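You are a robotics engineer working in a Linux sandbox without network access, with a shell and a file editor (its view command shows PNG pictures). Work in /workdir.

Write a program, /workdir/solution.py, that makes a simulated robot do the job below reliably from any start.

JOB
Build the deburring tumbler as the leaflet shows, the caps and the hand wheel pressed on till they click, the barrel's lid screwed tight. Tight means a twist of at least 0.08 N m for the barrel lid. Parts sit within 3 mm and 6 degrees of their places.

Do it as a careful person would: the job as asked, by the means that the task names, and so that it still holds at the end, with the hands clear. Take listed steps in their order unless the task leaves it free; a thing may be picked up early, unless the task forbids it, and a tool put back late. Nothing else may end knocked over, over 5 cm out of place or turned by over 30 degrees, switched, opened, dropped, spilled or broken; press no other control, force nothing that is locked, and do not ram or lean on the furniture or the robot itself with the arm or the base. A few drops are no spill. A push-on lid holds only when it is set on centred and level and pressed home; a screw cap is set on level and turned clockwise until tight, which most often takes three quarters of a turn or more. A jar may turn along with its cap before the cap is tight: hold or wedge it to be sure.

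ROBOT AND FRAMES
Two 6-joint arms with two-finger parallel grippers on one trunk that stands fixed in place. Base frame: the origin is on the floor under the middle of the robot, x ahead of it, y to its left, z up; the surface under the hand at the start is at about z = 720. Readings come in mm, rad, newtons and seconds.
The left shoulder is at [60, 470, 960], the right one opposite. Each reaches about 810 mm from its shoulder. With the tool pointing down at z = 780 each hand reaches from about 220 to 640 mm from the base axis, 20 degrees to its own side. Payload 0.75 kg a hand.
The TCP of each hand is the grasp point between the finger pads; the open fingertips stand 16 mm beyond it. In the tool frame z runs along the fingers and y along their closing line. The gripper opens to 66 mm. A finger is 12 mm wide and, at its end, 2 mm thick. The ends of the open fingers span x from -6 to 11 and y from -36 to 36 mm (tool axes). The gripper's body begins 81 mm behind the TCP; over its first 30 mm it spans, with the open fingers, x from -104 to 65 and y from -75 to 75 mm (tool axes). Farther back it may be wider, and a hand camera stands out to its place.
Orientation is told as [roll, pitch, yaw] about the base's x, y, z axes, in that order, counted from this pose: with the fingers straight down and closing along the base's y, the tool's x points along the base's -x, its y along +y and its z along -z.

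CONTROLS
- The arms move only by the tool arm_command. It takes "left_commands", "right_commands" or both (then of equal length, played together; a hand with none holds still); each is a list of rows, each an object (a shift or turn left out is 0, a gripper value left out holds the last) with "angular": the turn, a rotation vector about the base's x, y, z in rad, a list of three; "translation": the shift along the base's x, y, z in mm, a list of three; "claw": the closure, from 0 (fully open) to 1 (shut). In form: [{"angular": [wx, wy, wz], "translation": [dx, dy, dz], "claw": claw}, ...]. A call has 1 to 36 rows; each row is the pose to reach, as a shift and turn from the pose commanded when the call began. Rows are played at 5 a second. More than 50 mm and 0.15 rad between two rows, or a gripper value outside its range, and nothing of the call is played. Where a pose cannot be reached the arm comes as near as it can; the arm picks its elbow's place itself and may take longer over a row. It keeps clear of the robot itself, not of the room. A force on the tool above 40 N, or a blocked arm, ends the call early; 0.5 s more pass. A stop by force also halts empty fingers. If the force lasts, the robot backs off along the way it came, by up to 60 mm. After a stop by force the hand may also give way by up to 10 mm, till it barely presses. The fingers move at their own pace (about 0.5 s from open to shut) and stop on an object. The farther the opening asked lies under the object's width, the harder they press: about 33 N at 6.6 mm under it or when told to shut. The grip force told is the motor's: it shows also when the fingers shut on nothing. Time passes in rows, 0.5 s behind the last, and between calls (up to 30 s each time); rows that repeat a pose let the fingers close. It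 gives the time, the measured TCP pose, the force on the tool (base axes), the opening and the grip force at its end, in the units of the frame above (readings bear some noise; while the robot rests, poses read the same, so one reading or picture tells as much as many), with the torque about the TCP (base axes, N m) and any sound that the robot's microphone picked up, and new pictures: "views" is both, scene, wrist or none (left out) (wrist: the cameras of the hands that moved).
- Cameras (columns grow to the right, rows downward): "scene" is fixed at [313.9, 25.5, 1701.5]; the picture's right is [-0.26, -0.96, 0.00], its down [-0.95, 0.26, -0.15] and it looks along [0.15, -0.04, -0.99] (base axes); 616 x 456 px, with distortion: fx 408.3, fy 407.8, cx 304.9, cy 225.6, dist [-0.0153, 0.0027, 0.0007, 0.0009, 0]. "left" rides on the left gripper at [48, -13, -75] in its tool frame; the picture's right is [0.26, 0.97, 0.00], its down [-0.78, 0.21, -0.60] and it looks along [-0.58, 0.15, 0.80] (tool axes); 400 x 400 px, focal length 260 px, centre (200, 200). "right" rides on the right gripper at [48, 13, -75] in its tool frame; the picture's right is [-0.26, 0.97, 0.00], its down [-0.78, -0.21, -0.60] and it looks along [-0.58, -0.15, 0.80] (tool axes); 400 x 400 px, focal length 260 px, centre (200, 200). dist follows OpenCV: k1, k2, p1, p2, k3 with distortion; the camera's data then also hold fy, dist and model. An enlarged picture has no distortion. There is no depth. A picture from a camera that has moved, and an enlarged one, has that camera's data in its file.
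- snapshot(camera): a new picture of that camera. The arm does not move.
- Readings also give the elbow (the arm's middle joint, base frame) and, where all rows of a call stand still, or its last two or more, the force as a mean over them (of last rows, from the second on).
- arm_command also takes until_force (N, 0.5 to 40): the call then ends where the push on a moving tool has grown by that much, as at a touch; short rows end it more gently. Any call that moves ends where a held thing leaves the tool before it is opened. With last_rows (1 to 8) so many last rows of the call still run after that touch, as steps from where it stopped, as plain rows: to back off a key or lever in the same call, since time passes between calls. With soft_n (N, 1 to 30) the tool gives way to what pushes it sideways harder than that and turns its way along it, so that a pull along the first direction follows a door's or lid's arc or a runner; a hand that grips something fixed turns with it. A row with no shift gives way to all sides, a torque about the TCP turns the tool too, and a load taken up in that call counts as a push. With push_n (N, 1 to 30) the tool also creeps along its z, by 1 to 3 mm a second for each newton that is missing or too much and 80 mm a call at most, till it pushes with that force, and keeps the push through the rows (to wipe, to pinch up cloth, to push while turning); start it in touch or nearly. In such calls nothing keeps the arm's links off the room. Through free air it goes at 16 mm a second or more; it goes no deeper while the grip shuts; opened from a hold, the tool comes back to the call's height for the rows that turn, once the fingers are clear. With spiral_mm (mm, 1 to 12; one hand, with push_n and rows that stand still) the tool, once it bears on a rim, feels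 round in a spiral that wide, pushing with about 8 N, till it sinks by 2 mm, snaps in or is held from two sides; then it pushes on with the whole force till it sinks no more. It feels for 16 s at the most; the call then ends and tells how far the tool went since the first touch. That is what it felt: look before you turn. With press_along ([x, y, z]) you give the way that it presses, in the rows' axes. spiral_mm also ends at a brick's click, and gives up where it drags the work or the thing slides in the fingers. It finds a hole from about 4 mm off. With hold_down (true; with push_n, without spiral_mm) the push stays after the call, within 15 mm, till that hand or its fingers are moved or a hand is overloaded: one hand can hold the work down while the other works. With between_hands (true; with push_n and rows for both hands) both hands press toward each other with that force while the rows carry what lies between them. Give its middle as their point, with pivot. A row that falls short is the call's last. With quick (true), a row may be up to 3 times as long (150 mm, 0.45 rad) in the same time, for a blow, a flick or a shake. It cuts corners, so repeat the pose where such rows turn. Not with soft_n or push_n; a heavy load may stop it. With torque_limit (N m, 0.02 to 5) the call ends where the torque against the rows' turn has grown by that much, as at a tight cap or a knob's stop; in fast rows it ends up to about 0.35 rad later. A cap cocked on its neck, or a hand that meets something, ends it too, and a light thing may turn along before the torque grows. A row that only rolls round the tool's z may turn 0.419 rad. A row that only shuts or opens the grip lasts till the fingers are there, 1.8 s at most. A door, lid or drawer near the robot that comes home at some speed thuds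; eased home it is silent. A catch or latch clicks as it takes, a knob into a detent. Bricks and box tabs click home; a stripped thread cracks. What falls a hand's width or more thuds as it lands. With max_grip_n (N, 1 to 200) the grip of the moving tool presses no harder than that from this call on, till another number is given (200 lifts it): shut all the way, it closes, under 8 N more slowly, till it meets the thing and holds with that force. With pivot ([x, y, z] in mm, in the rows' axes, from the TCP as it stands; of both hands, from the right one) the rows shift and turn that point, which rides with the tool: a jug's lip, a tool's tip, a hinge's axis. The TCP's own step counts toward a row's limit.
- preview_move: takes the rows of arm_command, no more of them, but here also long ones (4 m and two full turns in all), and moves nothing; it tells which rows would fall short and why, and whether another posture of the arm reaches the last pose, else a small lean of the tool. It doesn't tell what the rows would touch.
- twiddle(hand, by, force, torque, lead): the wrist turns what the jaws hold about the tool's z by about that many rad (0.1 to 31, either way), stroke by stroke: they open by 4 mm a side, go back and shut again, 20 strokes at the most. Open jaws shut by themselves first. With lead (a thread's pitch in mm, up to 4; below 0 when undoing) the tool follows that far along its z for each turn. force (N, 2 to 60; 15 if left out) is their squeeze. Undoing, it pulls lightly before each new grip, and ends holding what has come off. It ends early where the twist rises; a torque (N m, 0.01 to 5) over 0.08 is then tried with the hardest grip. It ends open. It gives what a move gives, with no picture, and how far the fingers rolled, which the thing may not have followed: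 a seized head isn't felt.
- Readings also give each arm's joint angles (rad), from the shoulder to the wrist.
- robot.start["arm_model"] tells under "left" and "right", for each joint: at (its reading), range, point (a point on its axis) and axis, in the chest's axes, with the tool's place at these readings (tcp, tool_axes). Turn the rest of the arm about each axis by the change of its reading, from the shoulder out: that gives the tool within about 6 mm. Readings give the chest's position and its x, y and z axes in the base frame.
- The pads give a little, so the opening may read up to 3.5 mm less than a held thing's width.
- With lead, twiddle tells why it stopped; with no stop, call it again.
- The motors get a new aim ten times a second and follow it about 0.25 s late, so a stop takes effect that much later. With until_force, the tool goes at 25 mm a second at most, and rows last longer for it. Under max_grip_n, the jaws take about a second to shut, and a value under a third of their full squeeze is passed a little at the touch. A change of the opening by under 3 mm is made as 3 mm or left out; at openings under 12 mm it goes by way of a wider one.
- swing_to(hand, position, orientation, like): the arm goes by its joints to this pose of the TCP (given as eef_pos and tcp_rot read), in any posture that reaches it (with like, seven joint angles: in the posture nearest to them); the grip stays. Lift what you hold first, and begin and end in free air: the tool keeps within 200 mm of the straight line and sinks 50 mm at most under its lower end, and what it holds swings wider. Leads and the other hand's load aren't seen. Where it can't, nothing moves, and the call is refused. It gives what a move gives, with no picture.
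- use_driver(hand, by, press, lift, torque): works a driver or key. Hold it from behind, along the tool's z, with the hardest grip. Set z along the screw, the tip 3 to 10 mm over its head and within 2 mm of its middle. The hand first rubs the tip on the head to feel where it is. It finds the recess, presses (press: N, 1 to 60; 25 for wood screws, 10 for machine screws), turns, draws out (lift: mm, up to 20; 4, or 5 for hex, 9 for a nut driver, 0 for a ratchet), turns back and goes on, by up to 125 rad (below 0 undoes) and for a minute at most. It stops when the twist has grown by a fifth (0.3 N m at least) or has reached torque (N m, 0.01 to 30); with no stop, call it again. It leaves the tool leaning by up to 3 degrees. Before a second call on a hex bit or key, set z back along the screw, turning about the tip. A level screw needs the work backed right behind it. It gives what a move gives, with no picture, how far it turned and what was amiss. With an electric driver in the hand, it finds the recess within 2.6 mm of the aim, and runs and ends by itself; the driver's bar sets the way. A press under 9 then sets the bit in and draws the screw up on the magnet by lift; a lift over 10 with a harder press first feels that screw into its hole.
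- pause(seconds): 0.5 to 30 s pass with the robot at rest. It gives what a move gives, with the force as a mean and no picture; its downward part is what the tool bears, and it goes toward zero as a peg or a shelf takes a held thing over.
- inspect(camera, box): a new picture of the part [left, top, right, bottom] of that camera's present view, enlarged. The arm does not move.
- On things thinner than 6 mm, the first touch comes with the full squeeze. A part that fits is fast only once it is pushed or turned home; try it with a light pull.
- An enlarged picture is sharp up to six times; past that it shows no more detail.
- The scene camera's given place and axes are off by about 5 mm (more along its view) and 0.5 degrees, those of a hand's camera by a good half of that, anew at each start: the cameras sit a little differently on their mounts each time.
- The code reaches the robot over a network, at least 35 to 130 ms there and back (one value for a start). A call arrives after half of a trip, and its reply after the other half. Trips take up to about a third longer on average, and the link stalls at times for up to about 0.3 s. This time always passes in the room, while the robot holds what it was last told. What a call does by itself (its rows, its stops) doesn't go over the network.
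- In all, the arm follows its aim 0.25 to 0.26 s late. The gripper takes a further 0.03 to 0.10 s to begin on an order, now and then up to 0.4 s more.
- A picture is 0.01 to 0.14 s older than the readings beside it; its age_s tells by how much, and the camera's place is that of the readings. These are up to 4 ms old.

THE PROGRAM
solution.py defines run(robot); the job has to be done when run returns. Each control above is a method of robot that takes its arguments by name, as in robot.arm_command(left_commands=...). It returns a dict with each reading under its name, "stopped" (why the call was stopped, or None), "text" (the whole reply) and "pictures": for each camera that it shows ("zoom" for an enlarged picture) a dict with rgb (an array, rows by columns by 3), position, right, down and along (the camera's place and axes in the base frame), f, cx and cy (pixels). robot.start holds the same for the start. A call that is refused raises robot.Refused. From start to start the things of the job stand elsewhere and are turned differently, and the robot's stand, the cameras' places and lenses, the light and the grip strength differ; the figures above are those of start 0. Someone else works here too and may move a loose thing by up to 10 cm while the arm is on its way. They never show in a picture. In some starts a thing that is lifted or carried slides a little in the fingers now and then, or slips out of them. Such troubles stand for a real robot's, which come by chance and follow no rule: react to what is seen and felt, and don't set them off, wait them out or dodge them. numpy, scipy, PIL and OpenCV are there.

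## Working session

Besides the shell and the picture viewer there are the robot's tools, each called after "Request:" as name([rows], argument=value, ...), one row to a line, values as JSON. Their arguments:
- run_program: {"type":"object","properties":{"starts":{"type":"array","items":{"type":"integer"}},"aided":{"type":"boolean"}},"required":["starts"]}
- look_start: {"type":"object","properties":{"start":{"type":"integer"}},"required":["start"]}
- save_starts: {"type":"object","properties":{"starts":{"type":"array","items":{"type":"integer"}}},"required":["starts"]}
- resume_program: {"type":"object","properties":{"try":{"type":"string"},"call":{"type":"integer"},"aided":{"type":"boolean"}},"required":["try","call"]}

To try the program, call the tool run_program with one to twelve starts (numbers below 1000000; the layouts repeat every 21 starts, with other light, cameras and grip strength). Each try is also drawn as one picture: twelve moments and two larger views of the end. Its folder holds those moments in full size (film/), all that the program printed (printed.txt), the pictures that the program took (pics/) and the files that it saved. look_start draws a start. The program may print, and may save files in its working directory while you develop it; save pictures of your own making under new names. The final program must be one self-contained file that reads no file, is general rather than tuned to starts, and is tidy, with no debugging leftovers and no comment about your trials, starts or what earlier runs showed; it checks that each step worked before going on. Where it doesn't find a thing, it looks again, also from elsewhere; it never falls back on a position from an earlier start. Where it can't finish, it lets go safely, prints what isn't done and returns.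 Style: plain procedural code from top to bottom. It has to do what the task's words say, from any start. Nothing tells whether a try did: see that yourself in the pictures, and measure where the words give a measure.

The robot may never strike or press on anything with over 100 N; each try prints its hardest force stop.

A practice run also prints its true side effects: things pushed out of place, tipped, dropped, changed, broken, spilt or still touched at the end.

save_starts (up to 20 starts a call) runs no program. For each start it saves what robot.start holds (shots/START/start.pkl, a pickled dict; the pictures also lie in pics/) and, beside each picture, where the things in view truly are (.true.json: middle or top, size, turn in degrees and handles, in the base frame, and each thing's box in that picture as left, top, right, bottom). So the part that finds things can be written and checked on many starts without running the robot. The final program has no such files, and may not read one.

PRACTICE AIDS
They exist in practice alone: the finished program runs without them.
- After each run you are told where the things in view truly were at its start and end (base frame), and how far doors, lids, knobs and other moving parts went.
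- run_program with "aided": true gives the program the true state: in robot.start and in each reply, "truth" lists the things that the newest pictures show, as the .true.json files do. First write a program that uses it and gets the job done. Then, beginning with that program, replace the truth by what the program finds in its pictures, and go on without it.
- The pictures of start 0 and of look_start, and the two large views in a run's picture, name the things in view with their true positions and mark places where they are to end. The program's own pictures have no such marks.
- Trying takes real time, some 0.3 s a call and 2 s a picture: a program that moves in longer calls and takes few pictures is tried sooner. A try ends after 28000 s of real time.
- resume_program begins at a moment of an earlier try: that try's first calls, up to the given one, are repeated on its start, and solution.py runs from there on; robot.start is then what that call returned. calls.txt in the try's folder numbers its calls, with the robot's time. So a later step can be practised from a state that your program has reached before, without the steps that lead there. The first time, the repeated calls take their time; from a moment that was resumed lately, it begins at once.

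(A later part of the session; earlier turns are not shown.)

Request:
run_program(starts=[345,346,347,348,349,350,351,352,353,354,355,356], aided=false)

```text
start 345: the program ran to its end; ended at 1067 s after 789 calls; force stops 0; side effects: none; picture: runs/078_start345/film.png
truly, at the start (base frame, mm): chip pan middle [375.0, -38.0, 730.0], turned -149.0 degrees; bearing block middle [568.0, 115.0, 743.0], turned -160.0 degrees; bearing block middle [455.0, 80.0, 743.0], turned -139.0 degrees; bearing block middle [546.0, 16.0, 743.0], turned -127.0 degrees; bearing block middle [628.0, -33.0, 743.0], turned -157.0 degrees; drive roller middle [603.0, -135.0, 740.0], turned 131.0 degrees; idle roller middle [643.0, -166.0, 740.0], turned 131.0 degrees; tumbler barrel middle [648.0, 40.0, 769.0], turned 35.0 degrees; bearing cap middle [243.0, -228.0, 726.0], turned -135.0 degrees; bearing cap middle [261.0, -119.0, 726.0], turned -92.0 degrees; bearing cap middle [314.0, -274.0, 726.0], turned -122.0 degrees; bearing cap middle [348.0, -176.0, 726.0], turned -150.0 degrees; hand wheel middle [398.0, -236.0, 729.0], turned 65.0 degrees; barrel lid middle [396.0, -336.0, 727.0], turned 32.0 degrees; tumbler base middle [491.0, -110.0, 730.0], turned -135.0 degrees; leaflet middle [724.0, -294.0, 853.0], turned -136.0 degrees
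truly, at the end (base frame, mm): chip pan middle [491.0, -109.0, 740.0], turned -135.0 degrees; bearing block middle [527.0, -44.0, 753.0], turned -135.0 degrees; bearing block middle [557.0, -74.0, 753.0], turned -135.0 degrees; bearing block middle [456.0, -176.0, 753.0], turned -135.0 degrees; bearing block middle [425.0, -146.0, 753.0], turned -135.0 degrees; drive roller middle [469.0, -101.0, 767.0], turned 135.0 degrees; idle roller middle [506.0, -125.0, 767.0], turned 135.0 degrees; tumbler barrel middle [496.0, -105.0, 797.0], turned 135.0 degrees; bearing cap middle [456.0, -176.0, 773.0], turned 45.0 degrees; bearing cap middle [425.0, -146.0, 773.0], turned -135.0 degrees; bearing cap middle [557.0, -74.0, 773.0], turned 45.0 degrees; bearing cap middle [527.0, -44.0, 773.0], turned -135.0 degrees; hand wheel middle [406.0, -164.0, 767.0], turned 135.0 degrees; barrel lid middle [527.0, -73.0, 797.0], turned 135.0 degrees; tumbler base middle [491.0, -110.0, 730.0], turned -135.0 degrees; leaflet middle [724.0, -294.0, 853.0], turned -136.0 degrees
The tumbler is built.

start 346: the program ran to its end; ended at 1013 s after 758 calls; force stops 0; side effects: none; picture: runs/078_start346/film.png
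truly, at the start (base frame, mm): chip pan middle [379.0, -39.0, 730.0], turned -122.0 degrees; bearing block middle [468.0, 96.0, 743.0], turned -137.0 degrees; bearing block middle [593.0, 14.0, 743.0], turned -158.0 degrees; bearing block middle [551.0, 114.0, 743.0], turned -90.0 degrees; bearing block middle [507.0, 73.0, 743.0], turned -108.0 degrees; drive roller middle [617.0, -143.0, 740.0], turned 126.0 degrees; idle roller middle [656.0, -177.0, 740.0], turned 126.0 degrees; tumbler barrel middle [666.0, 59.0, 769.0], turned 63.0 degrees; bearing cap middle [232.0, -142.0, 726.0], turned -141.0 degrees; bearing cap middle [276.0, -111.0, 726.0], turned -127.0 degrees; bearing cap middle [366.0, -222.0, 726.0], turned -155.0 degrees; bearing cap middle [343.0, -149.0, 726.0], turned -128.0 degrees; hand wheel middle [485.0, -251.0, 729.0], turned 44.0 degrees; barrel lid middle [381.0, -330.0, 727.0], turned 28.0 degrees; tumbler base middle [491.0, -110.0, 730.0], turned -135.0 degrees; leaflet middle [710.0, -328.0, 853.0], turned -135.0 degrees
truly, at the end (base frame, mm): chip pan middle [491.0, -109.0, 740.0], turned -135.0 degrees; bearing block middle [558.0, -74.0, 753.0], turned -135.0 degrees; bearing block middle [425.0, -145.0, 753.0], turned -135.0 degrees; bearing block middle [456.0, -176.0, 753.0], turned -135.0 degrees; bearing block middle [527.0, -44.0, 753.0], turned -135.0 degrees; drive roller middle [468.0, -102.0, 767.0], turned 135.0 degrees; idle roller middle [506.0, -125.0, 767.0], turned -45.0 degrees; tumbler barrel middle [496.0, -105.0, 797.0], turned -46.0 degrees; bearing cap middle [425.0, -145.0, 773.0], turned 45.0 degrees; bearing cap middle [456.0, -176.0, 773.0], turned -135.0 degrees; bearing cap middle [558.0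, -74.0, 773.0], turned -135.0 degrees; bearing cap middle [527.0, -44.0, 773.0], turned -135.0 degrees; hand wheel middle [405.0, -165.0, 767.0], turned 135.0 degrees; barrel lid middle [528.0, -74.0, 797.0], turned 135.0 degrees; leaflet middle [710.0, -328.0, 853.0], turned -135.0 degrees; tumbler base middle [491.0, -110.0, 730.0], turned -135.0 degrees
The tumbler is built.

start 347: the program ran to its end; ended at 1007 s after 758 calls; force stops 0; side effects: none; picture: runs/078_start347/film.png
truly, at the start (base frame, mm): chip pan middle [418.0, 5.0, 730.0], turned -124.0 degrees; bearing block middle [480.0, 73.0, 743.0], turned -101.0 degrees; bearing block middle [549.0, 118.0, 743.0], turned -135.0 degrees; bearing block middle [588.0, 93.0, 743.0], turned -111.0 degrees; bearing block middle [524.0, 25.0, 743.0], turned -136.0 degrees; drive roller middle [568.0, -199.0, 740.0], turned 144.0 degrees; idle roller middle [615.0, -220.0, 740.0], turned 144.0 degrees; tumbler barrel middle [642.0, -56.0, 769.0], turned 16.0 degrees; bearing cap middle [337.0, -76.0, 726.0], turned -165.0 degrees; bearing cap middle [269.0, -134.0, 726.0], turned -156.0 degrees; bearing cap middle [406.0, -213.0, 726.0], turned -160.0 degrees; bearing cap middle [312.0, -179.0, 726.0], turned -124.0 degrees; hand wheel middle [353.0, -254.0, 729.0], turned 36.0 degrees; barrel lid middle [439.0, -292.0, 727.0], turned 73.0 degrees; tumbler base middle [491.0, -110.0, 730.0], turned -135.0 degrees; roller rest middle [594.0, -205.0, 731.0], turned -126.0 degrees
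truly, at the end (base frame, mm): chip pan middle [490.0, -109.0, 740.0], turned -135.0 degrees; bearing block middle [558.0, -74.0, 753.0], turned -135.0 degrees; bearing block middle [527.0, -44.0, 753.0], turned -135.0 degrees; bearing block middle [456.0, -175.0, 753.0], turned -135.0 degrees; bearing block middle [425.0, -146.0, 753.0], turned -135.0 degrees; drive roller middle [468.0, -102.0, 767.0], turned 135.0 degrees; idle roller middle [507.0, -125.0, 767.0], turned -45.0 degrees; tumbler barrel middle [495.0, -106.0, 797.0], turned 135.0 degrees; bearing cap middle [456.0, -175.0, 773.0], turned -135.0 degrees; bearing cap middle [425.0, -146.0, 773.0], turned 45.0 degrees; bearing cap middle [558.0, -74.0, 773.0], turned -135.0 degrees; bearing cap middle [527.0, -44.0, 773.0], turned -135.0 degrees; hand wheel middle [405.0, -165.0, 767.0], turned 135.0 degrees; barrel lid middle [527.0, -74.0, 797.0], turned 135.0 degrees; roller rest middle [595.0, -205.0, 731.0], turned -126.0 degrees; leaflet middle [710.0, -328.0, 853.0], turned -135.0 degrees
The tumbler is built.

start 348: the program ran to its end; ended at 1046 s after 785 calls; force stops 0; side effects: none; picture: runs/078_start348/film.png
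truly, at the start (base frame, mm): chip pan middle [456.0, 26.0, 730.0], turned -136.0 degrees; bearing block middle [639.0, 121.0, 743.0], turned -109.0 degrees; bearing block middle [520.0, 108.0, 743.0], turned -116.0 degrees; bearing block middle [569.0, -11.0, 743.0], turned -120.0 degrees; bearing block middle [602.0, -37.0, 743.0], turned -127.0 degrees; drive roller middle [554.0, -189.0, 740.0], turned 132.0 degrees; idle roller middle [596.0, -219.0, 740.0], turned 132.0 degrees; tumbler barrel middle [692.0, -47.0, 769.0], turned 76.0 degrees; bearing cap middle [275.0, -171.0, 726.0], turned -164.0 degrees; bearing cap middle [321.0, -104.0, 726.0], turned -148.0 degrees; bearing cap middle [278.0, -244.0, 726.0], turned -167.0 degrees; bearing cap middle [335.0, -158.0, 726.0], turned -140.0 degrees; hand wheel middle [386.0, -227.0, 729.0], turned 66.0 degrees; barrel lid middle [458.0, -339.0, 727.0], turned 57.0 degrees; tumbler base middle [491.0, -110.0, 730.0], turned -135.0 degrees; roller rest middle [579.0, -200.0, 731.0], turned -138.0 degrees
truly, at the end (base frame, mm): chip pan middle [490.0, -110.0, 740.0], turned -135.0 degrees; bearing block middle [528.0, -44.0, 753.0], turned -135.0 degrees; bearing block middle [557.0, -74.0, 753.0], turned -135.0 degrees; bearing block middle [455.0, -176.0, 753.0], turned -135.0 degrees; bearing block middle [426.0, -145.0, 753.0], turned -135.0 degrees; drive roller middle [469.0, -102.0, 767.0], turned 135.0 degrees; idle roller middle [507.0, -124.0, 767.0], turned -45.0 degrees; tumbler barrel middle [495.0, -106.0, 797.0], turned -45.0 degrees; bearing cap middle [455.0, -176.0, 773.0], turned -135.0 degrees; bearing cap middle [426.0, -145.0, 773.0], turned -135.0 degrees; bearing cap middle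 [557.0, -74.0, 773.0], turned 45.0 degrees; bearing cap middle [528.0, -44.0, 773.0], turned -135.0 degrees; hand wheel middle [406.0, -165.0, 767.0], turned 135.0 degrees; barrel lid middle [527.0, -74.0, 797.0], turned 135.0 degrees; leaflet middle [691.0, -334.0, 853.0], turned -137.0 degrees; roller rest middle [579.0, -200.0, 731.0], turned -138.0 degrees
The tumbler is built.

start 349: the program ran to its end; ended at 1082 s after 805 calls; force stops 0; side effects: none; picture: runs/078_start349/film.png
truly, at the start (base frame, mm): chip pan middle [397.0, -32.0, 730.0], turned -144.0 degrees; bearing block middle [571.0, 183.0, 743.0], turned -96.0 degrees; bearing block middle [507.0, 125.0, 743.0], turned -148.0 degrees; bearing block middle [605.0, 127.0, 743.0], turned -120.0 degrees; bearing block middle [567.0, 97.0, 743.0], turned -105.0 degrees; drive roller middle [625.0, -139.0, 740.0], turned 152.0 degrees; idle roller middle [674.0, -152.0, 740.0], turned 152.0 degrees; tumbler barrel middle [667.0, 21.0, 769.0], turned 27.0 degrees; bearing cap middle [238.0, -227.0, 726.0], turned -125.0 degrees; bearing cap middle [307.0, -66.0, 726.0], turned -136.0 degrees; bearing cap middle [272.0, -124.0, 726.0], turned -153.0 degrees; bearing cap middle [342.0, -110.0, 726.0], turned -162.0 degrees; hand wheel middle [352.0, -267.0, 729.0], turned 38.0 degrees; barrel lid middle [473.0, -331.0, 727.0], turned 66.0 degrees; tumbler base middle [491.0, -110.0, 730.0], turned -135.0 degrees; roller rest middle [652.0, -140.0, 731.0], turned -118.0 degrees
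truly, at the end (base frame, mm): chip pan middle [491.0, -109.0, 740.0], turned -135.0 degrees; bearing block middle [527.0, -44.0, 753.0], turned -135.0 degrees; bearing block middle [558.0, -74.0, 753.0], turned -135.0 degrees; bearing block middle [425.0, -146.0, 753.0], turned -135.0 degrees; bearing block middle [456.0, -176.0, 753.0], turned -135.0 degrees; drive roller middle [468.0, -102.0, 767.0], turned 135.0 degrees; idle roller middle [507.0, -125.0, 767.0], turned -45.0 degrees; tumbler barrel middle [495.0, -106.0, 797.0], turned 135.0 degrees; bearing cap middle [558.0, -74.0, 773.0], turned 45.0 degrees; bearing cap middle [425.0, -146.0, 773.0], turned -135.0 degrees; bearing cap middle [456.0, -176.0, 773.0], turned 45.0 degrees; bearing cap middle [527.0, -44.0, 773.0], turned -135.0 degrees; hand wheel middle [405.0, -165.0, 767.0], turned 135.0 degrees; barrel lid middle [527.0, -74.0, 797.0], turned 135.0 degrees; leaflet middle [710.0, -328.0, 853.0], turned -135.0 degrees; tumbler base middle [491.0, -110.0, 730.0], turned -135.0 degrees
The tumbler is built.

start 350: the program ran to its end; ended at 1012 s after 774 calls; force stops 0; side effects: none; picture: runs/078_start350/film.png
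truly, at the start (base frame, mm): chip pan middle [439.0, 1.0, 730.0], turned -129.0 degrees; bearing block middle [672.0, 88.0, 743.0], turned -160.0 degrees; bearing block middle [484.0, 90.0, 743.0], turned -134.0 degrees; bearing block middle [573.0, 155.0, 743.0], turned -111.0 degrees; bearing block middle [559.0, 90.0, 743.0], turned -162.0 degrees; drive roller middle [538.0, -209.0, 740.0], turned 141.0 degrees; idle roller middle [584.0, -232.0, 740.0], turned 141.0 degrees; tumbler barrel middle [622.0, -43.0, 769.0], turned 39.0 degrees; bearing cap middle [236.0, -149.0, 726.0], turned -137.0 degrees; bearing cap middle [321.0, -86.0, 726.0], turned -105.0 degrees; bearing cap middle [320.0, -194.0, 726.0], turned -144.0 degrees; bearing cap middle [372.0, -167.0, 726.0], turned -158.0 degrees; hand wheel middle [377.0, -254.0, 729.0], turned 35.0 degrees; barrel lid middle [439.0, -348.0, 727.0], turned 54.0 degrees; tumbler base middle [491.0, -110.0, 730.0], turned -135.0 degrees; roller rest middle [564.0, -216.0, 731.0], turned -129.0 degrees
truly, at the end (base frame, mm): chip pan middle [491.0, -108.0, 740.0], turned -135.0 degrees; bearing block middle [558.0, -74.0, 753.0], turned -135.0 degrees; bearing block middle [527.0, -44.0, 753.0], turned -135.0 degrees; bearing block middle [456.0, -175.0, 753.0], turned -135.0 degrees; bearing block middle [425.0, -146.0, 753.0], turned -135.0 degrees; drive roller middle [469.0, -102.0, 767.0], turned 135.0 degrees; idle roller middle [506.0, -125.0, 767.0], turned -45.0 degrees; tumbler barrel middle [495.0, -106.0, 797.0], turned -45.0 degrees; bearing cap middle [425.0, -146.0, 773.0], turned 45.0 degrees; bearing cap middle [456.0, -175.0, 773.0], turned -135.0 degrees; bearing cap middle [527.0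, -44.0, 773.0], turned -135.0 degrees; bearing cap middle [558.0, -74.0, 773.0], turned -135.0 degrees; hand wheel middle [405.0, -165.0, 767.0], turned 135.0 degrees; barrel lid middle [526.0, -74.0, 797.0], turned 135.0 degrees; roller rest middle [566.0, -216.0, 731.0], turned -129.0 degrees; leaflet middle [696.0, -328.0, 853.0], turned -133.0 degrees
Trouble: the pan is not where it was
The tumbler is built.

start 351: the program ran to its end; ended at 1162 s after 861 calls; force stops 0; side effects: none; picture: runs/078_start351/film.png
truly, at the start (base frame, mm): chip pan middle [448.0, 50.0, 730.0], turned -133.0 degrees; bearing block middle [658.0, 114.0, 743.0], turned -159.0 degrees; bearing block middle [516.0, 139.0, 743.0], turned -152.0 degrees; bearing block middle [555.0, 107.0, 743.0], turned -126.0 degrees; bearing block middle [619.0, 1.0, 743.0], turned -169.0 degrees; drive roller middle [620.0, -142.0, 740.0], turned 150.0 degrees; idle roller middle [668.0, -158.0, 740.0], turned 150.0 degrees; tumbler barrel middle [677.0, 37.0, 769.0], turned 36.0 degrees; bearing cap middle [263.0, -153.0, 726.0], turned -122.0 degrees; bearing cap middle [297.0, -108.0, 726.0], turned -104.0 degrees; bearing cap middle [284.0, -255.0, 726.0], turned -166.0 degrees; bearing cap middle [388.0, -74.0, 726.0], turned -145.0 degrees; hand wheel middle [383.0, -236.0, 729.0], turned 75.0 degrees; barrel lid middle [539.0, -292.0, 727.0], turned 20.0 degrees; tumbler base middle [491.0, -110.0, 730.0], turned -135.0 degrees; leaflet middle [710.0, -328.0, 853.0], turned -135.0 degrees
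truly, at the end (base frame, mm): chip pan middle [490.0, -110.0, 740.0], turned -135.0 degrees; bearing block middle [425.0, -145.0, 753.0], turned -135.0 degrees; bearing block middle [527.0, -44.0, 753.0], turned -135.0 degrees; bearing block middle [456.0, -175.0, 753.0], turned -135.0 degrees; bearing block middle [558.0, -74.0, 753.0], turned -135.0 degrees; drive roller middle [469.0, -101.0, 767.0], turned 135.0 degrees; idle roller middle [507.0, -124.0, 767.0], turned -45.0 degrees; tumbler barrel middle [495.0, -106.0, 797.0], turned 135.0 degrees; bearing cap middle [456.0, -175.0, 773.0], turned -135.0 degrees; bearing cap middle [425.0, -145.0, 773.0], turned -135.0 degrees; bearing cap middle [558.0, -74.0, 773.0], turned 45.0 degrees; bearing cap middle [527.0, -44.0, 773.0], turned -135.0 degrees; hand wheel middle [406.0, -165.0, 767.0], turned 135.0 degrees; barrel lid middle [527.0, -74.0, 797.0], turned 135.0 degrees; leaflet middle [710.0, -328.0, 853.0], turned -135.0 degrees; tumbler base middle [491.0, -110.0, 730.0], turned -135.0 degrees
Trouble: the pan has slid in the fingers
The tumbler is built.

start 352: the program ran to its end; ended at 1010 s after 741 calls; force stops 0; side effects: none; picture: runs/078_start352/film.png
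truly, at the start (base frame, mm): chip pan middle [357.0, -49.0, 730.0], turned -131.0 degrees; bearing block middle [478.0, 65.0, 743.0], turned -102.0 degrees; bearing block middle [530.0, 81.0, 743.0], turned -106.0 degrees; bearing block middle [499.0, 129.0, 743.0], turned -141.0 degrees; bearing block middle [520.0, 33.0, 743.0], turned -128.0 degrees; drive roller middle [534.0, -203.0, 740.0], turned 131.0 degrees; idle roller middle [575.0, -234.0, 740.0], turned 131.0 degrees; tumbler barrel middle [604.0, -3.0, 769.0], turned 53.0 degrees; bearing cap middle [259.0, -235.0, 726.0], turned -139.0 degrees; bearing cap middle [280.0, -142.0, 726.0], turned -147.0 degrees; bearing cap middle [324.0, -195.0, 726.0], turned -128.0 degrees; bearing cap middle [379.0, -173.0, 726.0], turned -160.0 degrees; hand wheel middle [376.0, -258.0, 729.0], turned 25.0 degrees; barrel lid middle [452.0, -305.0, 727.0], turned 30.0 degrees; leaflet middle [691.0, -339.0, 853.0], turned -135.0 degrees; roller rest middle [558.0, -214.0, 731.0], turned -139.0 degrees
truly, at the end (base frame, mm): chip pan middle [491.0, -109.0, 740.0], turned -135.0 degrees; bearing block middle [527.0, -43.0, 753.0], turned -135.0 degrees; bearing block middle [456.0, -176.0, 753.0], turned -135.0 degrees; bearing block middle [558.0, -74.0, 753.0], turned -135.0 degrees; bearing block middle [426.0, -145.0, 753.0], turned -135.0 degrees; drive roller middle [469.0, -102.0, 767.0], turned 135.0 degrees; idle roller middle [507.0, -124.0, 767.0], turned -45.0 degrees; tumbler barrel middle [497.0, -105.0, 797.0], turned 135.0 degrees; bearing cap middle [456.0, -176.0, 773.0], turned -135.0 degrees; bearing cap middle [426.0, -145.0, 773.0], turned -135.0 degrees; bearing cap middle [527.0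, -43.0, 773.0], turned -135.0 degrees; bearing cap middle [558.0, -74.0, 773.0], turned -135.0 degrees; hand wheel middle [406.0, -165.0, 767.0], turned 135.0 degrees; barrel lid middle [528.0, -73.0, 797.0], turned 135.0 degrees; roller rest middle [559.0, -215.0, 731.0], turned -139.0 degrees; leaflet middle [691.0, -339.0, 853.0], turned -135.0 degrees
The tumbler is built.

start 353: the program ran to its end; ended at 1051 s after 809 calls; force stops 0; side effects: none; picture: runs/078_start353/film.png
truly, at the start (base frame, mm): chip pan middle [438.0, 22.0, 730.0], turned -114.0 degrees; bearing block middle [586.0, 151.0, 743.0], turned -158.0 degrees; bearing block middle [486.0, 101.0, 743.0], turned -138.0 degrees; bearing block middle [526.0, 114.0, 743.0], turned -104.0 degrees; bearing block middle [583.0, 73.0, 743.0], turned -141.0 degrees; drive roller middle [597.0, -151.0, 740.0], turned 128.0 degrees; idle roller middle [637.0, -183.0, 740.0], turned 128.0 degrees; tumbler barrel middle [636.0, 11.0, 769.0], turned 45.0 degrees; bearing cap middle [228.0, -154.0, 726.0], turned -116.0 degrees; bearing cap middle [318.0, -100.0, 726.0], turned -130.0 degrees; bearing cap middle [326.0, -245.0, 726.0], turned -143.0 degrees; bearing cap middle [303.0, -154.0, 726.0], turned 180.0 degrees; hand wheel middle [498.0, -258.0, 729.0], turned 27.0 degrees; barrel lid middle [466.0, -349.0, 727.0], turned 23.0 degrees; tumbler base middle [491.0, -110.0, 730.0], turned -135.0 degrees; leaflet middle [715.0, -311.0, 853.0], turned -134.0 degrees
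truly, at the end (base frame, mm): chip pan middle [490.0, -110.0, 740.0], turned -135.0 degrees; bearing block middle [456.0, -176.0, 753.0], turned -135.0 degrees; bearing block middle [557.0, -74.0, 753.0], turned -135.0 degrees; bearing block middle [527.0, -43.0, 753.0], turned -135.0 degrees; bearing block middle [425.0, -145.0, 753.0], turned -135.0 degrees; drive roller middle [469.0, -102.0, 767.0], turned 135.0 degrees; idle roller middle [507.0, -124.0, 767.0], turned -45.0 degrees; tumbler barrel middle [495.0, -105.0, 797.0], turned 135.0 degrees; bearing cap middle [425.0, -145.0, 773.0], turned 45.0 degrees; bearing cap middle [456.0, -176.0, 773.0], turned -135.0 degrees; bearing cap middle [557.0, -74.0, 773.0], turned -135.0 degrees; bearing cap middle [527.0, -43.0, 773.0], turned -135.0 degrees; hand wheel middle [405.0, -165.0, 767.0], turned 135.0 degrees; barrel lid middle [527.0, -74.0, 797.0], turned 135.0 degrees; leaflet middle [715.0, -311.0, 853.0], turned -134.0 degrees; tumbler base middle [491.0, -110.0, 730.0], turned -135.0 degrees
The tumbler is built.

start 354: the program ran to its end; ended at 1061 s after 750 calls; force stops 0; side effects: none; picture: runs/078_start354/film.png
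truly, at the start (base frame, mm): chip pan middle [407.0, -1.0, 730.0], turned -132.0 degrees; bearing block middle [530.0, 148.0, 743.0], turned -132.0 degrees; bearing block middle [589.0, -32.0, 743.0], turned -138.0 degrees; bearing block middle [539.0, 89.0, 743.0], turned -132.0 degrees; bearing block middle [583.0, 59.0, 743.0], turned -100.0 degrees; drive roller middle [537.0, -222.0, 740.0], turned 121.0 degrees; idle roller middle [573.0, -259.0, 740.0], turned 121.0 degrees; tumbler barrel middle [646.0, 36.0, 769.0], turned 49.0 degrees; bearing cap middle [256.0, -142.0, 726.0], turned -159.0 degrees; bearing cap middle [324.0, -65.0, 726.0], turned -102.0 degrees; bearing cap middle [303.0, -174.0, 726.0], turned -138.0 degrees; bearing cap middle [318.0, -126.0, 726.0], turned -133.0 degrees; hand wheel middle [413.0, -221.0, 729.0], turned 29.0 degrees; barrel lid middle [356.0, -247.0, 727.0], turned 50.0 degrees; tumbler base middle [491.0, -110.0, 730.0], turned -135.0 degrees; roller rest middle [559.0, -237.0, 731.0], turned -149.0 degrees
truly, at the end (base frame, mm): chip pan middle [491.0, -109.0, 740.0], turned -135.0 degrees; bearing block middle [557.0, -74.0, 753.0], turned -135.0 degrees; bearing block middle [425.0, -146.0, 753.0], turned -134.0 degrees; bearing block middle [456.0, -176.0, 753.0], turned -135.0 degrees; bearing block middle [527.0, -44.0, 753.0], turned -135.0 degrees; drive roller middle [468.0, -103.0, 767.0], turned 135.0 degrees; idle roller middle [506.0, -125.0, 767.0], turned 135.0 degrees; tumbler barrel middle [494.0, -107.0, 797.0], turned 135.0 degrees; bearing cap middle [456.0, -176.0, 773.0], turned 45.0 degrees; bearing cap middle [425.0, -146.0, 773.0], turned -134.0 degrees; bearing cap middle [557.0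, -74.0, 773.0], turned 45.0 degrees; bearing cap middle [527.0, -44.0, 773.0], turned -135.0 degrees; hand wheel middle [405.0, -166.0, 767.0], turned 135.0 degrees; barrel lid middle [526.0, -75.0, 797.0], turned 135.0 degrees; roller rest middle [560.0, -237.0, 731.0], turned -149.0 degrees; leaflet middle [710.0, -328.0, 853.0], turned -135.0 degrees
Trouble: the lid is not where it was
The tumbler is built.

start 355: the program ran to its end; ended at 930 s after 701 calls; force stops 0; side effects: none; picture: runs/078_start355/film.png
truly, at the start (base frame, mm): chip pan middle [387.0, -37.0, 730.0], turned -126.0 degrees; bearing block middle [570.0, 142.0, 743.0], turned -109.0 degrees; bearing block middle [621.0, 43.0, 743.0], turned -113.0 degrees; bearing block middle [526.0, 19.0, 743.0], turned -115.0 degrees; bearing block middle [464.0, 44.0, 743.0], turned -141.0 degrees; drive roller middle [537.0, -221.0, 740.0], turned 136.0 degrees; idle roller middle [581.0, -248.0, 740.0], turned 136.0 degrees; tumbler barrel middle [650.0, -119.0, 769.0], turned 59.0 degrees; bearing cap middle [264.0, -249.0, 726.0], turned -147.0 degrees; bearing cap middle [313.0, -125.0, 726.0], turned -119.0 degrees; bearing cap middle [303.0, -205.0, 726.0], turned -146.0 degrees; bearing cap middle [345.0, -174.0, 726.0], turned -145.0 degrees; hand wheel middle [396.0, -208.0, 729.0], turned 43.0 degrees; barrel lid middle [381.0, -295.0, 727.0], turned 42.0 degrees; tumbler base middle [491.0, -110.0, 730.0], turned -135.0 degrees; roller rest middle [563.0, -230.0, 731.0], turned -134.0 degrees
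truly, at the end (base frame, mm): chip pan middle [491.0, -109.0, 740.0], turned -135.0 degrees; bearing block middle [527.0, -44.0, 753.0], turned -135.0 degrees; bearing block middle [425.0, -146.0, 753.0], turned -135.0 degrees; bearing block middle [456.0, -176.0, 753.0], turned -135.0 degrees; bearing block middle [558.0, -74.0, 753.0], turned -135.0 degrees; drive roller middle [469.0, -102.0, 767.0], turned 135.0 degrees; idle roller middle [507.0, -124.0, 767.0], turned -45.0 degrees; tumbler barrel middle [495.0, -106.0, 797.0], turned -45.0 degrees; bearing cap middle [527.0, -44.0, 773.0], turned 45.0 degrees; bearing cap middle [425.0, -146.0, 773.0], turned -135.0 degrees; bearing cap middle [456.0, -176.0, 773.0], turned -135.0 degrees; bearing cap middle [558.0, -74.0, 773.0], turned -135.0 degrees; hand wheel middle [406.0, -165.0, 767.0], turned -45.0 degrees; barrel lid middle [526.0, -74.0, 797.0], turned 135.0 degrees; roller rest middle [562.0, -230.0, 731.0], turned -134.0 degrees; tumbler base middle [491.0, -110.0, 730.0], turned -135.0 degrees
The tumbler is built.

start 356: the program ran to its end; ended at 1048 s after 775 calls; force stops 0; side effects: none; picture: runs/078_start356/film.png
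truly, at the start (base frame, mm): chip pan middle [402.0, 3.0, 730.0], turned -133.0 degrees; bearing block middle [603.0, 25.0, 743.0], turned -144.0 degrees; bearing block middle [561.0, 128.0, 743.0], turned -144.0 degrees; bearing block middle [524.0, 111.0, 743.0], turned -132.0 degrees; bearing block middle [549.0, 40.0, 743.0], turned -145.0 degrees; drive roller middle [583.0, -188.0, 740.0], turned 143.0 degrees; idle roller middle [629.0, -210.0, 740.0], turned 143.0 degrees; tumbler barrel middle [717.0, -89.0, 769.0], turned 20.0 degrees; bearing cap middle [250.0, -208.0, 726.0], turned -165.0 degrees; bearing cap middle [351.0, -85.0, 726.0], turned -137.0 degrees; bearing cap middle [280.0, -147.0, 726.0], turned -127.0 degrees; bearing cap middle [348.0, -228.0, 726.0], turned -138.0 degrees; hand wheel middle [421.0, -219.0, 729.0], turned 54.0 degrees; barrel lid middle [364.0, -288.0, 727.0], turned 80.0 degrees; tumbler base middle [491.0, -110.0, 730.0], turned -135.0 degrees; leaflet middle [675.0, -361.0, 853.0], turned -135.0 degrees
truly, at the end (base frame, mm): chip pan middle [491.0, -109.0, 740.0], turned -135.0 degrees; bearing block middle [527.0, -44.0, 753.0], turned -135.0 degrees; bearing block middle [455.0, -176.0, 753.0], turned -135.0 degrees; bearing block middle [557.0, -74.0, 753.0], turned -135.0 degrees; bearing block middle [425.0, -146.0, 753.0], turned -135.0 degrees; drive roller middle [468.0, -103.0, 767.0], turned 135.0 degrees; idle roller middle [506.0, -125.0, 767.0], turned 135.0 degrees; tumbler barrel middle [495.0, -106.0, 797.0], turned 135.0 degrees; bearing cap middle [527.0, -44.0, 773.0], turned 45.0 degrees; bearing cap middle [455.0, -176.0, 773.0], turned -135.0 degrees; bearing cap middle [425.0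, -145.0, 773.0], turned -135.0 degrees; bearing cap middle [557.0, -74.0, 773.0], turned -135.0 degrees; hand wheel middle [405.0, -166.0, 767.0], turned 135.0 degrees; barrel lid middle [527.0, -74.0, 797.0], turned 135.0 degrees; leaflet middle [675.0, -361.0, 853.0], turned -135.0 degrees; tumbler base middle [491.0, -110.0, 730.0], turned -135.0 degrees
The tumbler is built.
```

```bash
cd /workdir && python3 - <<'E'
from PIL import Image, ImageDraw
import glob
ims=[]
for d in sorted(glob.glob('runs/078_start*')):
    f=sorted(glob.glob(d+'/film/*.png'))[-1]
    im=Image.open(f).convert('RGB'); 
    w,h=im.size
    c=im.crop((int(w*.36),int(h*.28),int(w*.70),int(h*.64))).resize((400,314),Image.LANCZOS)
    ImageDraw.Draw(c).text((4,4),d[-3:],fill=(255,0,0)); ims.append(c)
M=Image.new('RGB',(1600,942))
for i,c in enumerate(ims): M.paste(c,((i%4)*400,(i//4)*314))
M.save('/tmp/ends078.png')
E
ls runs/077_start337/pics | grep png | head -70 | tr '\n' ' '; echo; awk '$2>60 && $2<260' runs/077_start337/calls.txt | awk '{printf "%s:%s:%s ",$1,$2,substr($4,1,4)}' | cut -c1-2600; echo
cmp solution.py bak/solution_final4.py && cmp solution.py runs/078_start356/solution.py && echo "same file"
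grep -n -E "^import|^from|open\(|pickle|np\.load|imread|truth|say\(|imwrite|time\.sleep" solution.py; grep -n -i -E "(#|\"\"\").*(trial|start [0-9]|earlier run|debug|todo:)" solution.py; sed -n 1,22p solution.py
```

```text
000_left.png 000_right.png 000_scene.png 008_scene.png 009_zoom.png 010_scene.png 011_zoom.png 012_zoom.png 013_zoom.png 014_zoom.png 015_zoom.png 016_zoom.png 017_zoom.png 018_zoom.png 019_zoom.png 020_zoom.png 021_zoom.png 022_zoom.png 023_zoom.png 024_zoom.png 025_zoom.png 026_zoom.png 027_zoom.png 028_zoom.png 029_zoom.png 030_zoom.png 031_zoom.png 033_zoom.png 034_zoom.png 035_zoom.png 036_zoom.png 037_zoom.png 038_zoom.png 039_zoom.png 042_left.png 044_left.png 047_left.png 049_left.png 052_scene.png 054_right.png 057_right.png 059_right.png 061_right.png 064_scene.png 065_zoom.png 067_right.png 068_zoom.png 074_right.png 078_right.png 087_zoom.png 088_zoom.png 089_zoom.png 090_zoom.png 091_zoom.png 092_zoom.png 093_zoom.png 094_zoom.png 095_zoom.png 096_zoom.png 097_zoom.png 098_zoom.png 099_zoom.png 1004_left.png 100_zoom.png 1017_zoom.png 1018_zoom.png 1019_zoom.png 101_zoom.png 1021_right.png 102_zoom.png 
63:61.0:arm_ 64:62.6:arm_ 65:63.4:arm_ 66:63.4:snap 67:65.0:arm_ 68:66.5:arm_ 69:66.7:snap 70:69.2:arm_ 71:70.1:arm_ 72:71.1:arm_ 73:72.1:arm_ 74:72.9:swin 75:77.4:arm_ 76:77.5:insp 77:77.7:insp 78:77.7:insp 79:77.9:insp 80:78.0:insp 81:78.2:insp 82:78.3:insp 83:78.5:insp 84:78.6:insp 85:78.7:insp 86:78.9:insp 87:79.0:insp 88:79.3:insp 89:79.5:insp 90:79.6:insp 91:79.8:insp 92:79.9:insp 93:83.7:arm_ 94:83.8:snap 95:87.5:arm_ 96:87.6:snap 97:91.5:arm_ 98:103.9:insp 99:108.3:arm_ 100:108.3:snap 101:108.5:insp 102:109.3:arm_ 103:110.5:arm_ 104:112.0:arm_ 105:112.1:snap 106:113.6:arm_ 107:115.2:arm_ 108:115.3:snap 109:117.0:arm_ 110:117.0:snap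 111:118.5:arm_ 112:118.6:snap 113:119.6:arm_ 114:121.5:arm_ 115:122.7:arm_ 116:124.5:arm_ 117:126.7:arm_ 118:128.1:arm_ 119:130.0:arm_ 120:131.8:arm_ 121:132.8:arm_ 122:134.2:arm_ 123:135.8:arm_ 124:135.9:snap 125:137.4:arm_ 126:137.5:snap 127:139.9:arm_ 128:141.1:arm_ 129:142.9:arm_ 130:145.1:arm_ 131:146.4:arm_ 132:148.4:arm_ 133:150.2:arm_ 134:151.3:arm_ 135:152.7:arm_ 136:154.5:arm_ 137:154.6:snap 138:156.1:arm_ 139:156.1:snap 140:157.1:arm_ 141:158.9:arm_ 142:160.1:arm_ 143:161.8:arm_ 144:164.0:arm_ 145:165.5:arm_ 146:167.5:arm_ 147:169.3:arm_ 148:170.3:arm_ 149:171.6:arm_ 150:172.6:arm_ 151:173.6:arm_ 152:175.0:arm_ 153:175.0:snap 154:176.8:arm_ 155:176.9:snap 156:178.3:arm_ 157:179.7:arm_ 158:180.9:arm_ 159:181.9:arm_ 160:182.8:arm_ 161:184.4:arm_ 162:184.5:snap 163:188.8:arm_ 164:188.9:insp 165:189.1:insp 166:189.2:insp 167:189.4:insp 168:189.6:insp 169:189.7:insp 170:189.9:insp 171:190.0:insp 172:190.1:insp 173:190.3:insp 174:190.4:insp 175:190.5:insp 176:190.7:insp 177:190.9:insp 178:191.0:insp 179:191.2:insp 180:191.4:insp 181:191.5:insp 182:191.7:insp 183:195.6:arm_ 184:195.7:snap 185:199.5:arm_ 186:201.7:arm_ 187:201.8:snap 188:204.0:arm_ 189:207.4:arm_ 190:207.5:snap 191:211.0:arm_ 192:215.0:arm_ 193:215.1:snap 194:219.1:arm_ 195:219.2:insp 196:219.3:insp 197:223.1:arm_ 198:223.2:snap 199:226.9:arm_ 200:227.0:snap 201:230.9:arm_ 202:243.4:insp 203:245.8:arm_ 204:245.9:snap 205:249.6:arm_ 206:249.6:snap 207:252.2:arm_ 208:256.6:insp 209:258.7:insp 

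same file
5:from collections import Counter
6:from functools import lru_cache
7:from types import SimpleNamespace
9:import cv2
10:import numpy as np
11:from scipy.spatial import ConvexHull
12:from scipy.spatial.transform import Rotation
385:    """The likeliest step of the shape, from many trial steps drawn from its uncertainty."""
"""Builds the deburring tumbler in the order of its leaflet.

Lengths are in mm and angles in rad.  A pose is a 4 x 4 matrix in the robot's base frame.
"""
from collections import Counter
from functools import lru_cache
from types import SimpleNamespace

import cv2
import numpy as np
from scipy.spatial import ConvexHull
from scipy.spatial.transform import Rotation

S = SimpleNamespace()
HANDS = ("left", "right")
X, Y, Z = np.eye(3)
DEG = np.pi / 180


class Trouble(Exception):
    """A step did not work out."""
```

View /tmp/ends078.png

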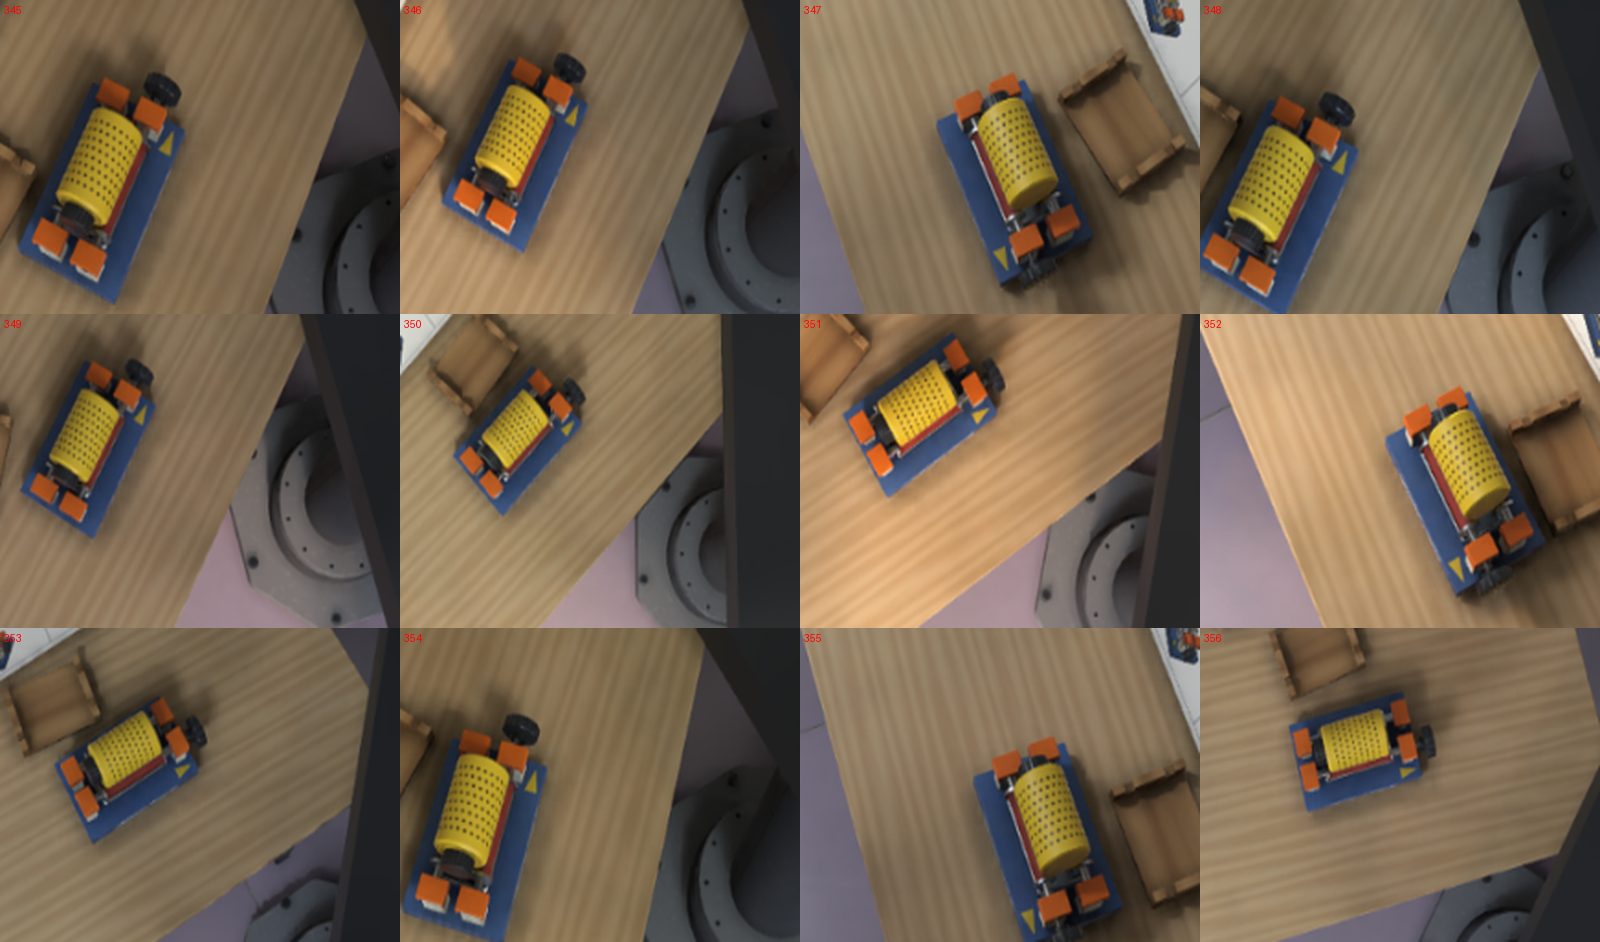

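```bash
cd /workdir && python3 - <<'E'
from PIL import Image, ImageDraw
import glob,os,re
fs=sorted(glob.glob('runs/077_start337/pics/*.png'),key=lambda f:int(os.path.basename(f).split('_')[0]))
sel=[f for f in fs if 66<=int(os.path.basename(f).split('_')[0])<=260 and ('right' in f or os.path.basename(f).startswith(('087','088')))]
print([os.path.basename(f) for f in sel])
sel=sel[:20]
M=Image.new('RGB',(1500,1200))
for i,f in enumerate(sel):
    c=Image.open(f).convert('RGB').resize((300,300)); ImageDraw.Draw(c).text((4,4),os.path.basename(f),fill=(255,0,0)); M.paste(c,((i%5)*300,(i//5)*300))
M.save('/tmp/pan337.png')
E
sed -n '/^def sink_pan/,/^def sink_block/p' src/j_fitting.py
```

```text
['067_right.png', '074_right.png', '078_right.png', '087_zoom.png', '088_zoom.png', '106_right.png', '108_right.png', '114_right.png', '120_right.png', '123_right.png', '126_right.png', '128_right.png', '142_right.png', '144_right.png', '157_right.png', '159_right.png', '176_right.png', '178_right.png', '186_right.png', '212_right.png', '216_right.png', '225_right.png', '227_right.png', '233_right.png', '235_right.png', '241_right.png', '243_right.png', '249_right.png', '254_right.png', '257_right.png', '259_right.png']
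def sink_pan(name, goal):
    lean = np.array([-2, -2.5])
    hover(name, goal, np.array([6, 3.5, 15]), lean)
    guide(name, goal, [6, 3.5, 9], lean)
    guide(name, goal, [6, 3.5, 8], lean, [0, 0, -3])
    guide(name, goal, [4.2, -1.5, 7.5], lean, [0, -2.5, -3.5])
    for x in (-4.2, -6):
        if guide(name, goal, [x, -1.5, 7], lean, [-1, -2.5, -3.5])[0] > x + 3:
            break
    if guide(name, goal, [-2, -1, 3], lean / 2, [0, -1, -3.5])[2] > 7:
        return False
    return guide(name, goal, [0, 0, -1], force=[0, 0, -5])[2] < 2


def sink_block(name, goal):
```

View /tmp/pan337.png

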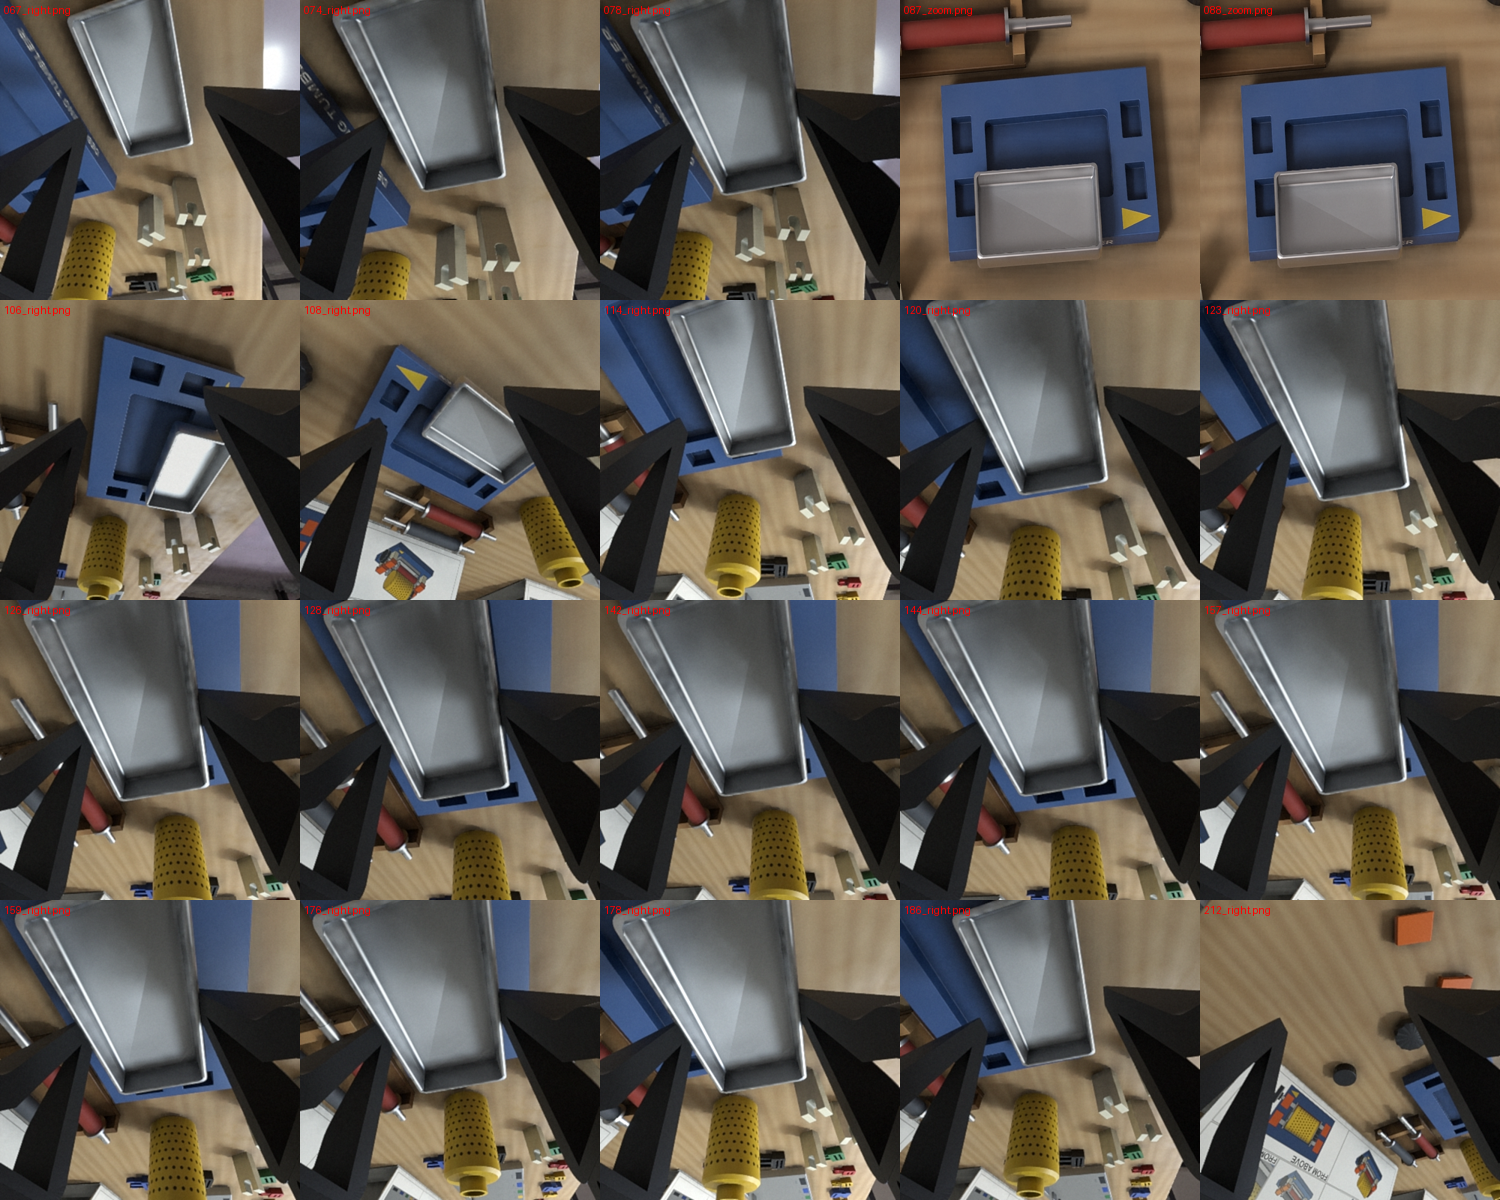

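```bash
cd /workdir && for d in runs/*/; do if [ -f $d/solution.py ] && ! grep -q "say(" $d/solution.py && [ $(wc -l < $d/solution.py) -gt 1500 ]; then echo "$(basename $d) $(md5sum < $d/solution.py | cut -c1-6) $(tail -1 $d/printed.txt | cut -c1-50)"; fi; done | awk '{k=substr($1,1,3)" "$2; $1=$2=""; c[k" |"$0]++} END{for(i in c) print i, "x"c[i]}' | sort
```

```text
060 1ca757 |  The tumbler is built. x10
068 55a977 |  Not done: pan, block, block, block, block, drive, x1
068 55a977 |  The tumbler is built. x11
072 93dc9d |  Not done: lid x1
072 93dc9d |  The tumbler is built. x11
077 1af653 |  The tumbler is built. x12
078 1af653 |  The tumbler is built. x12
```

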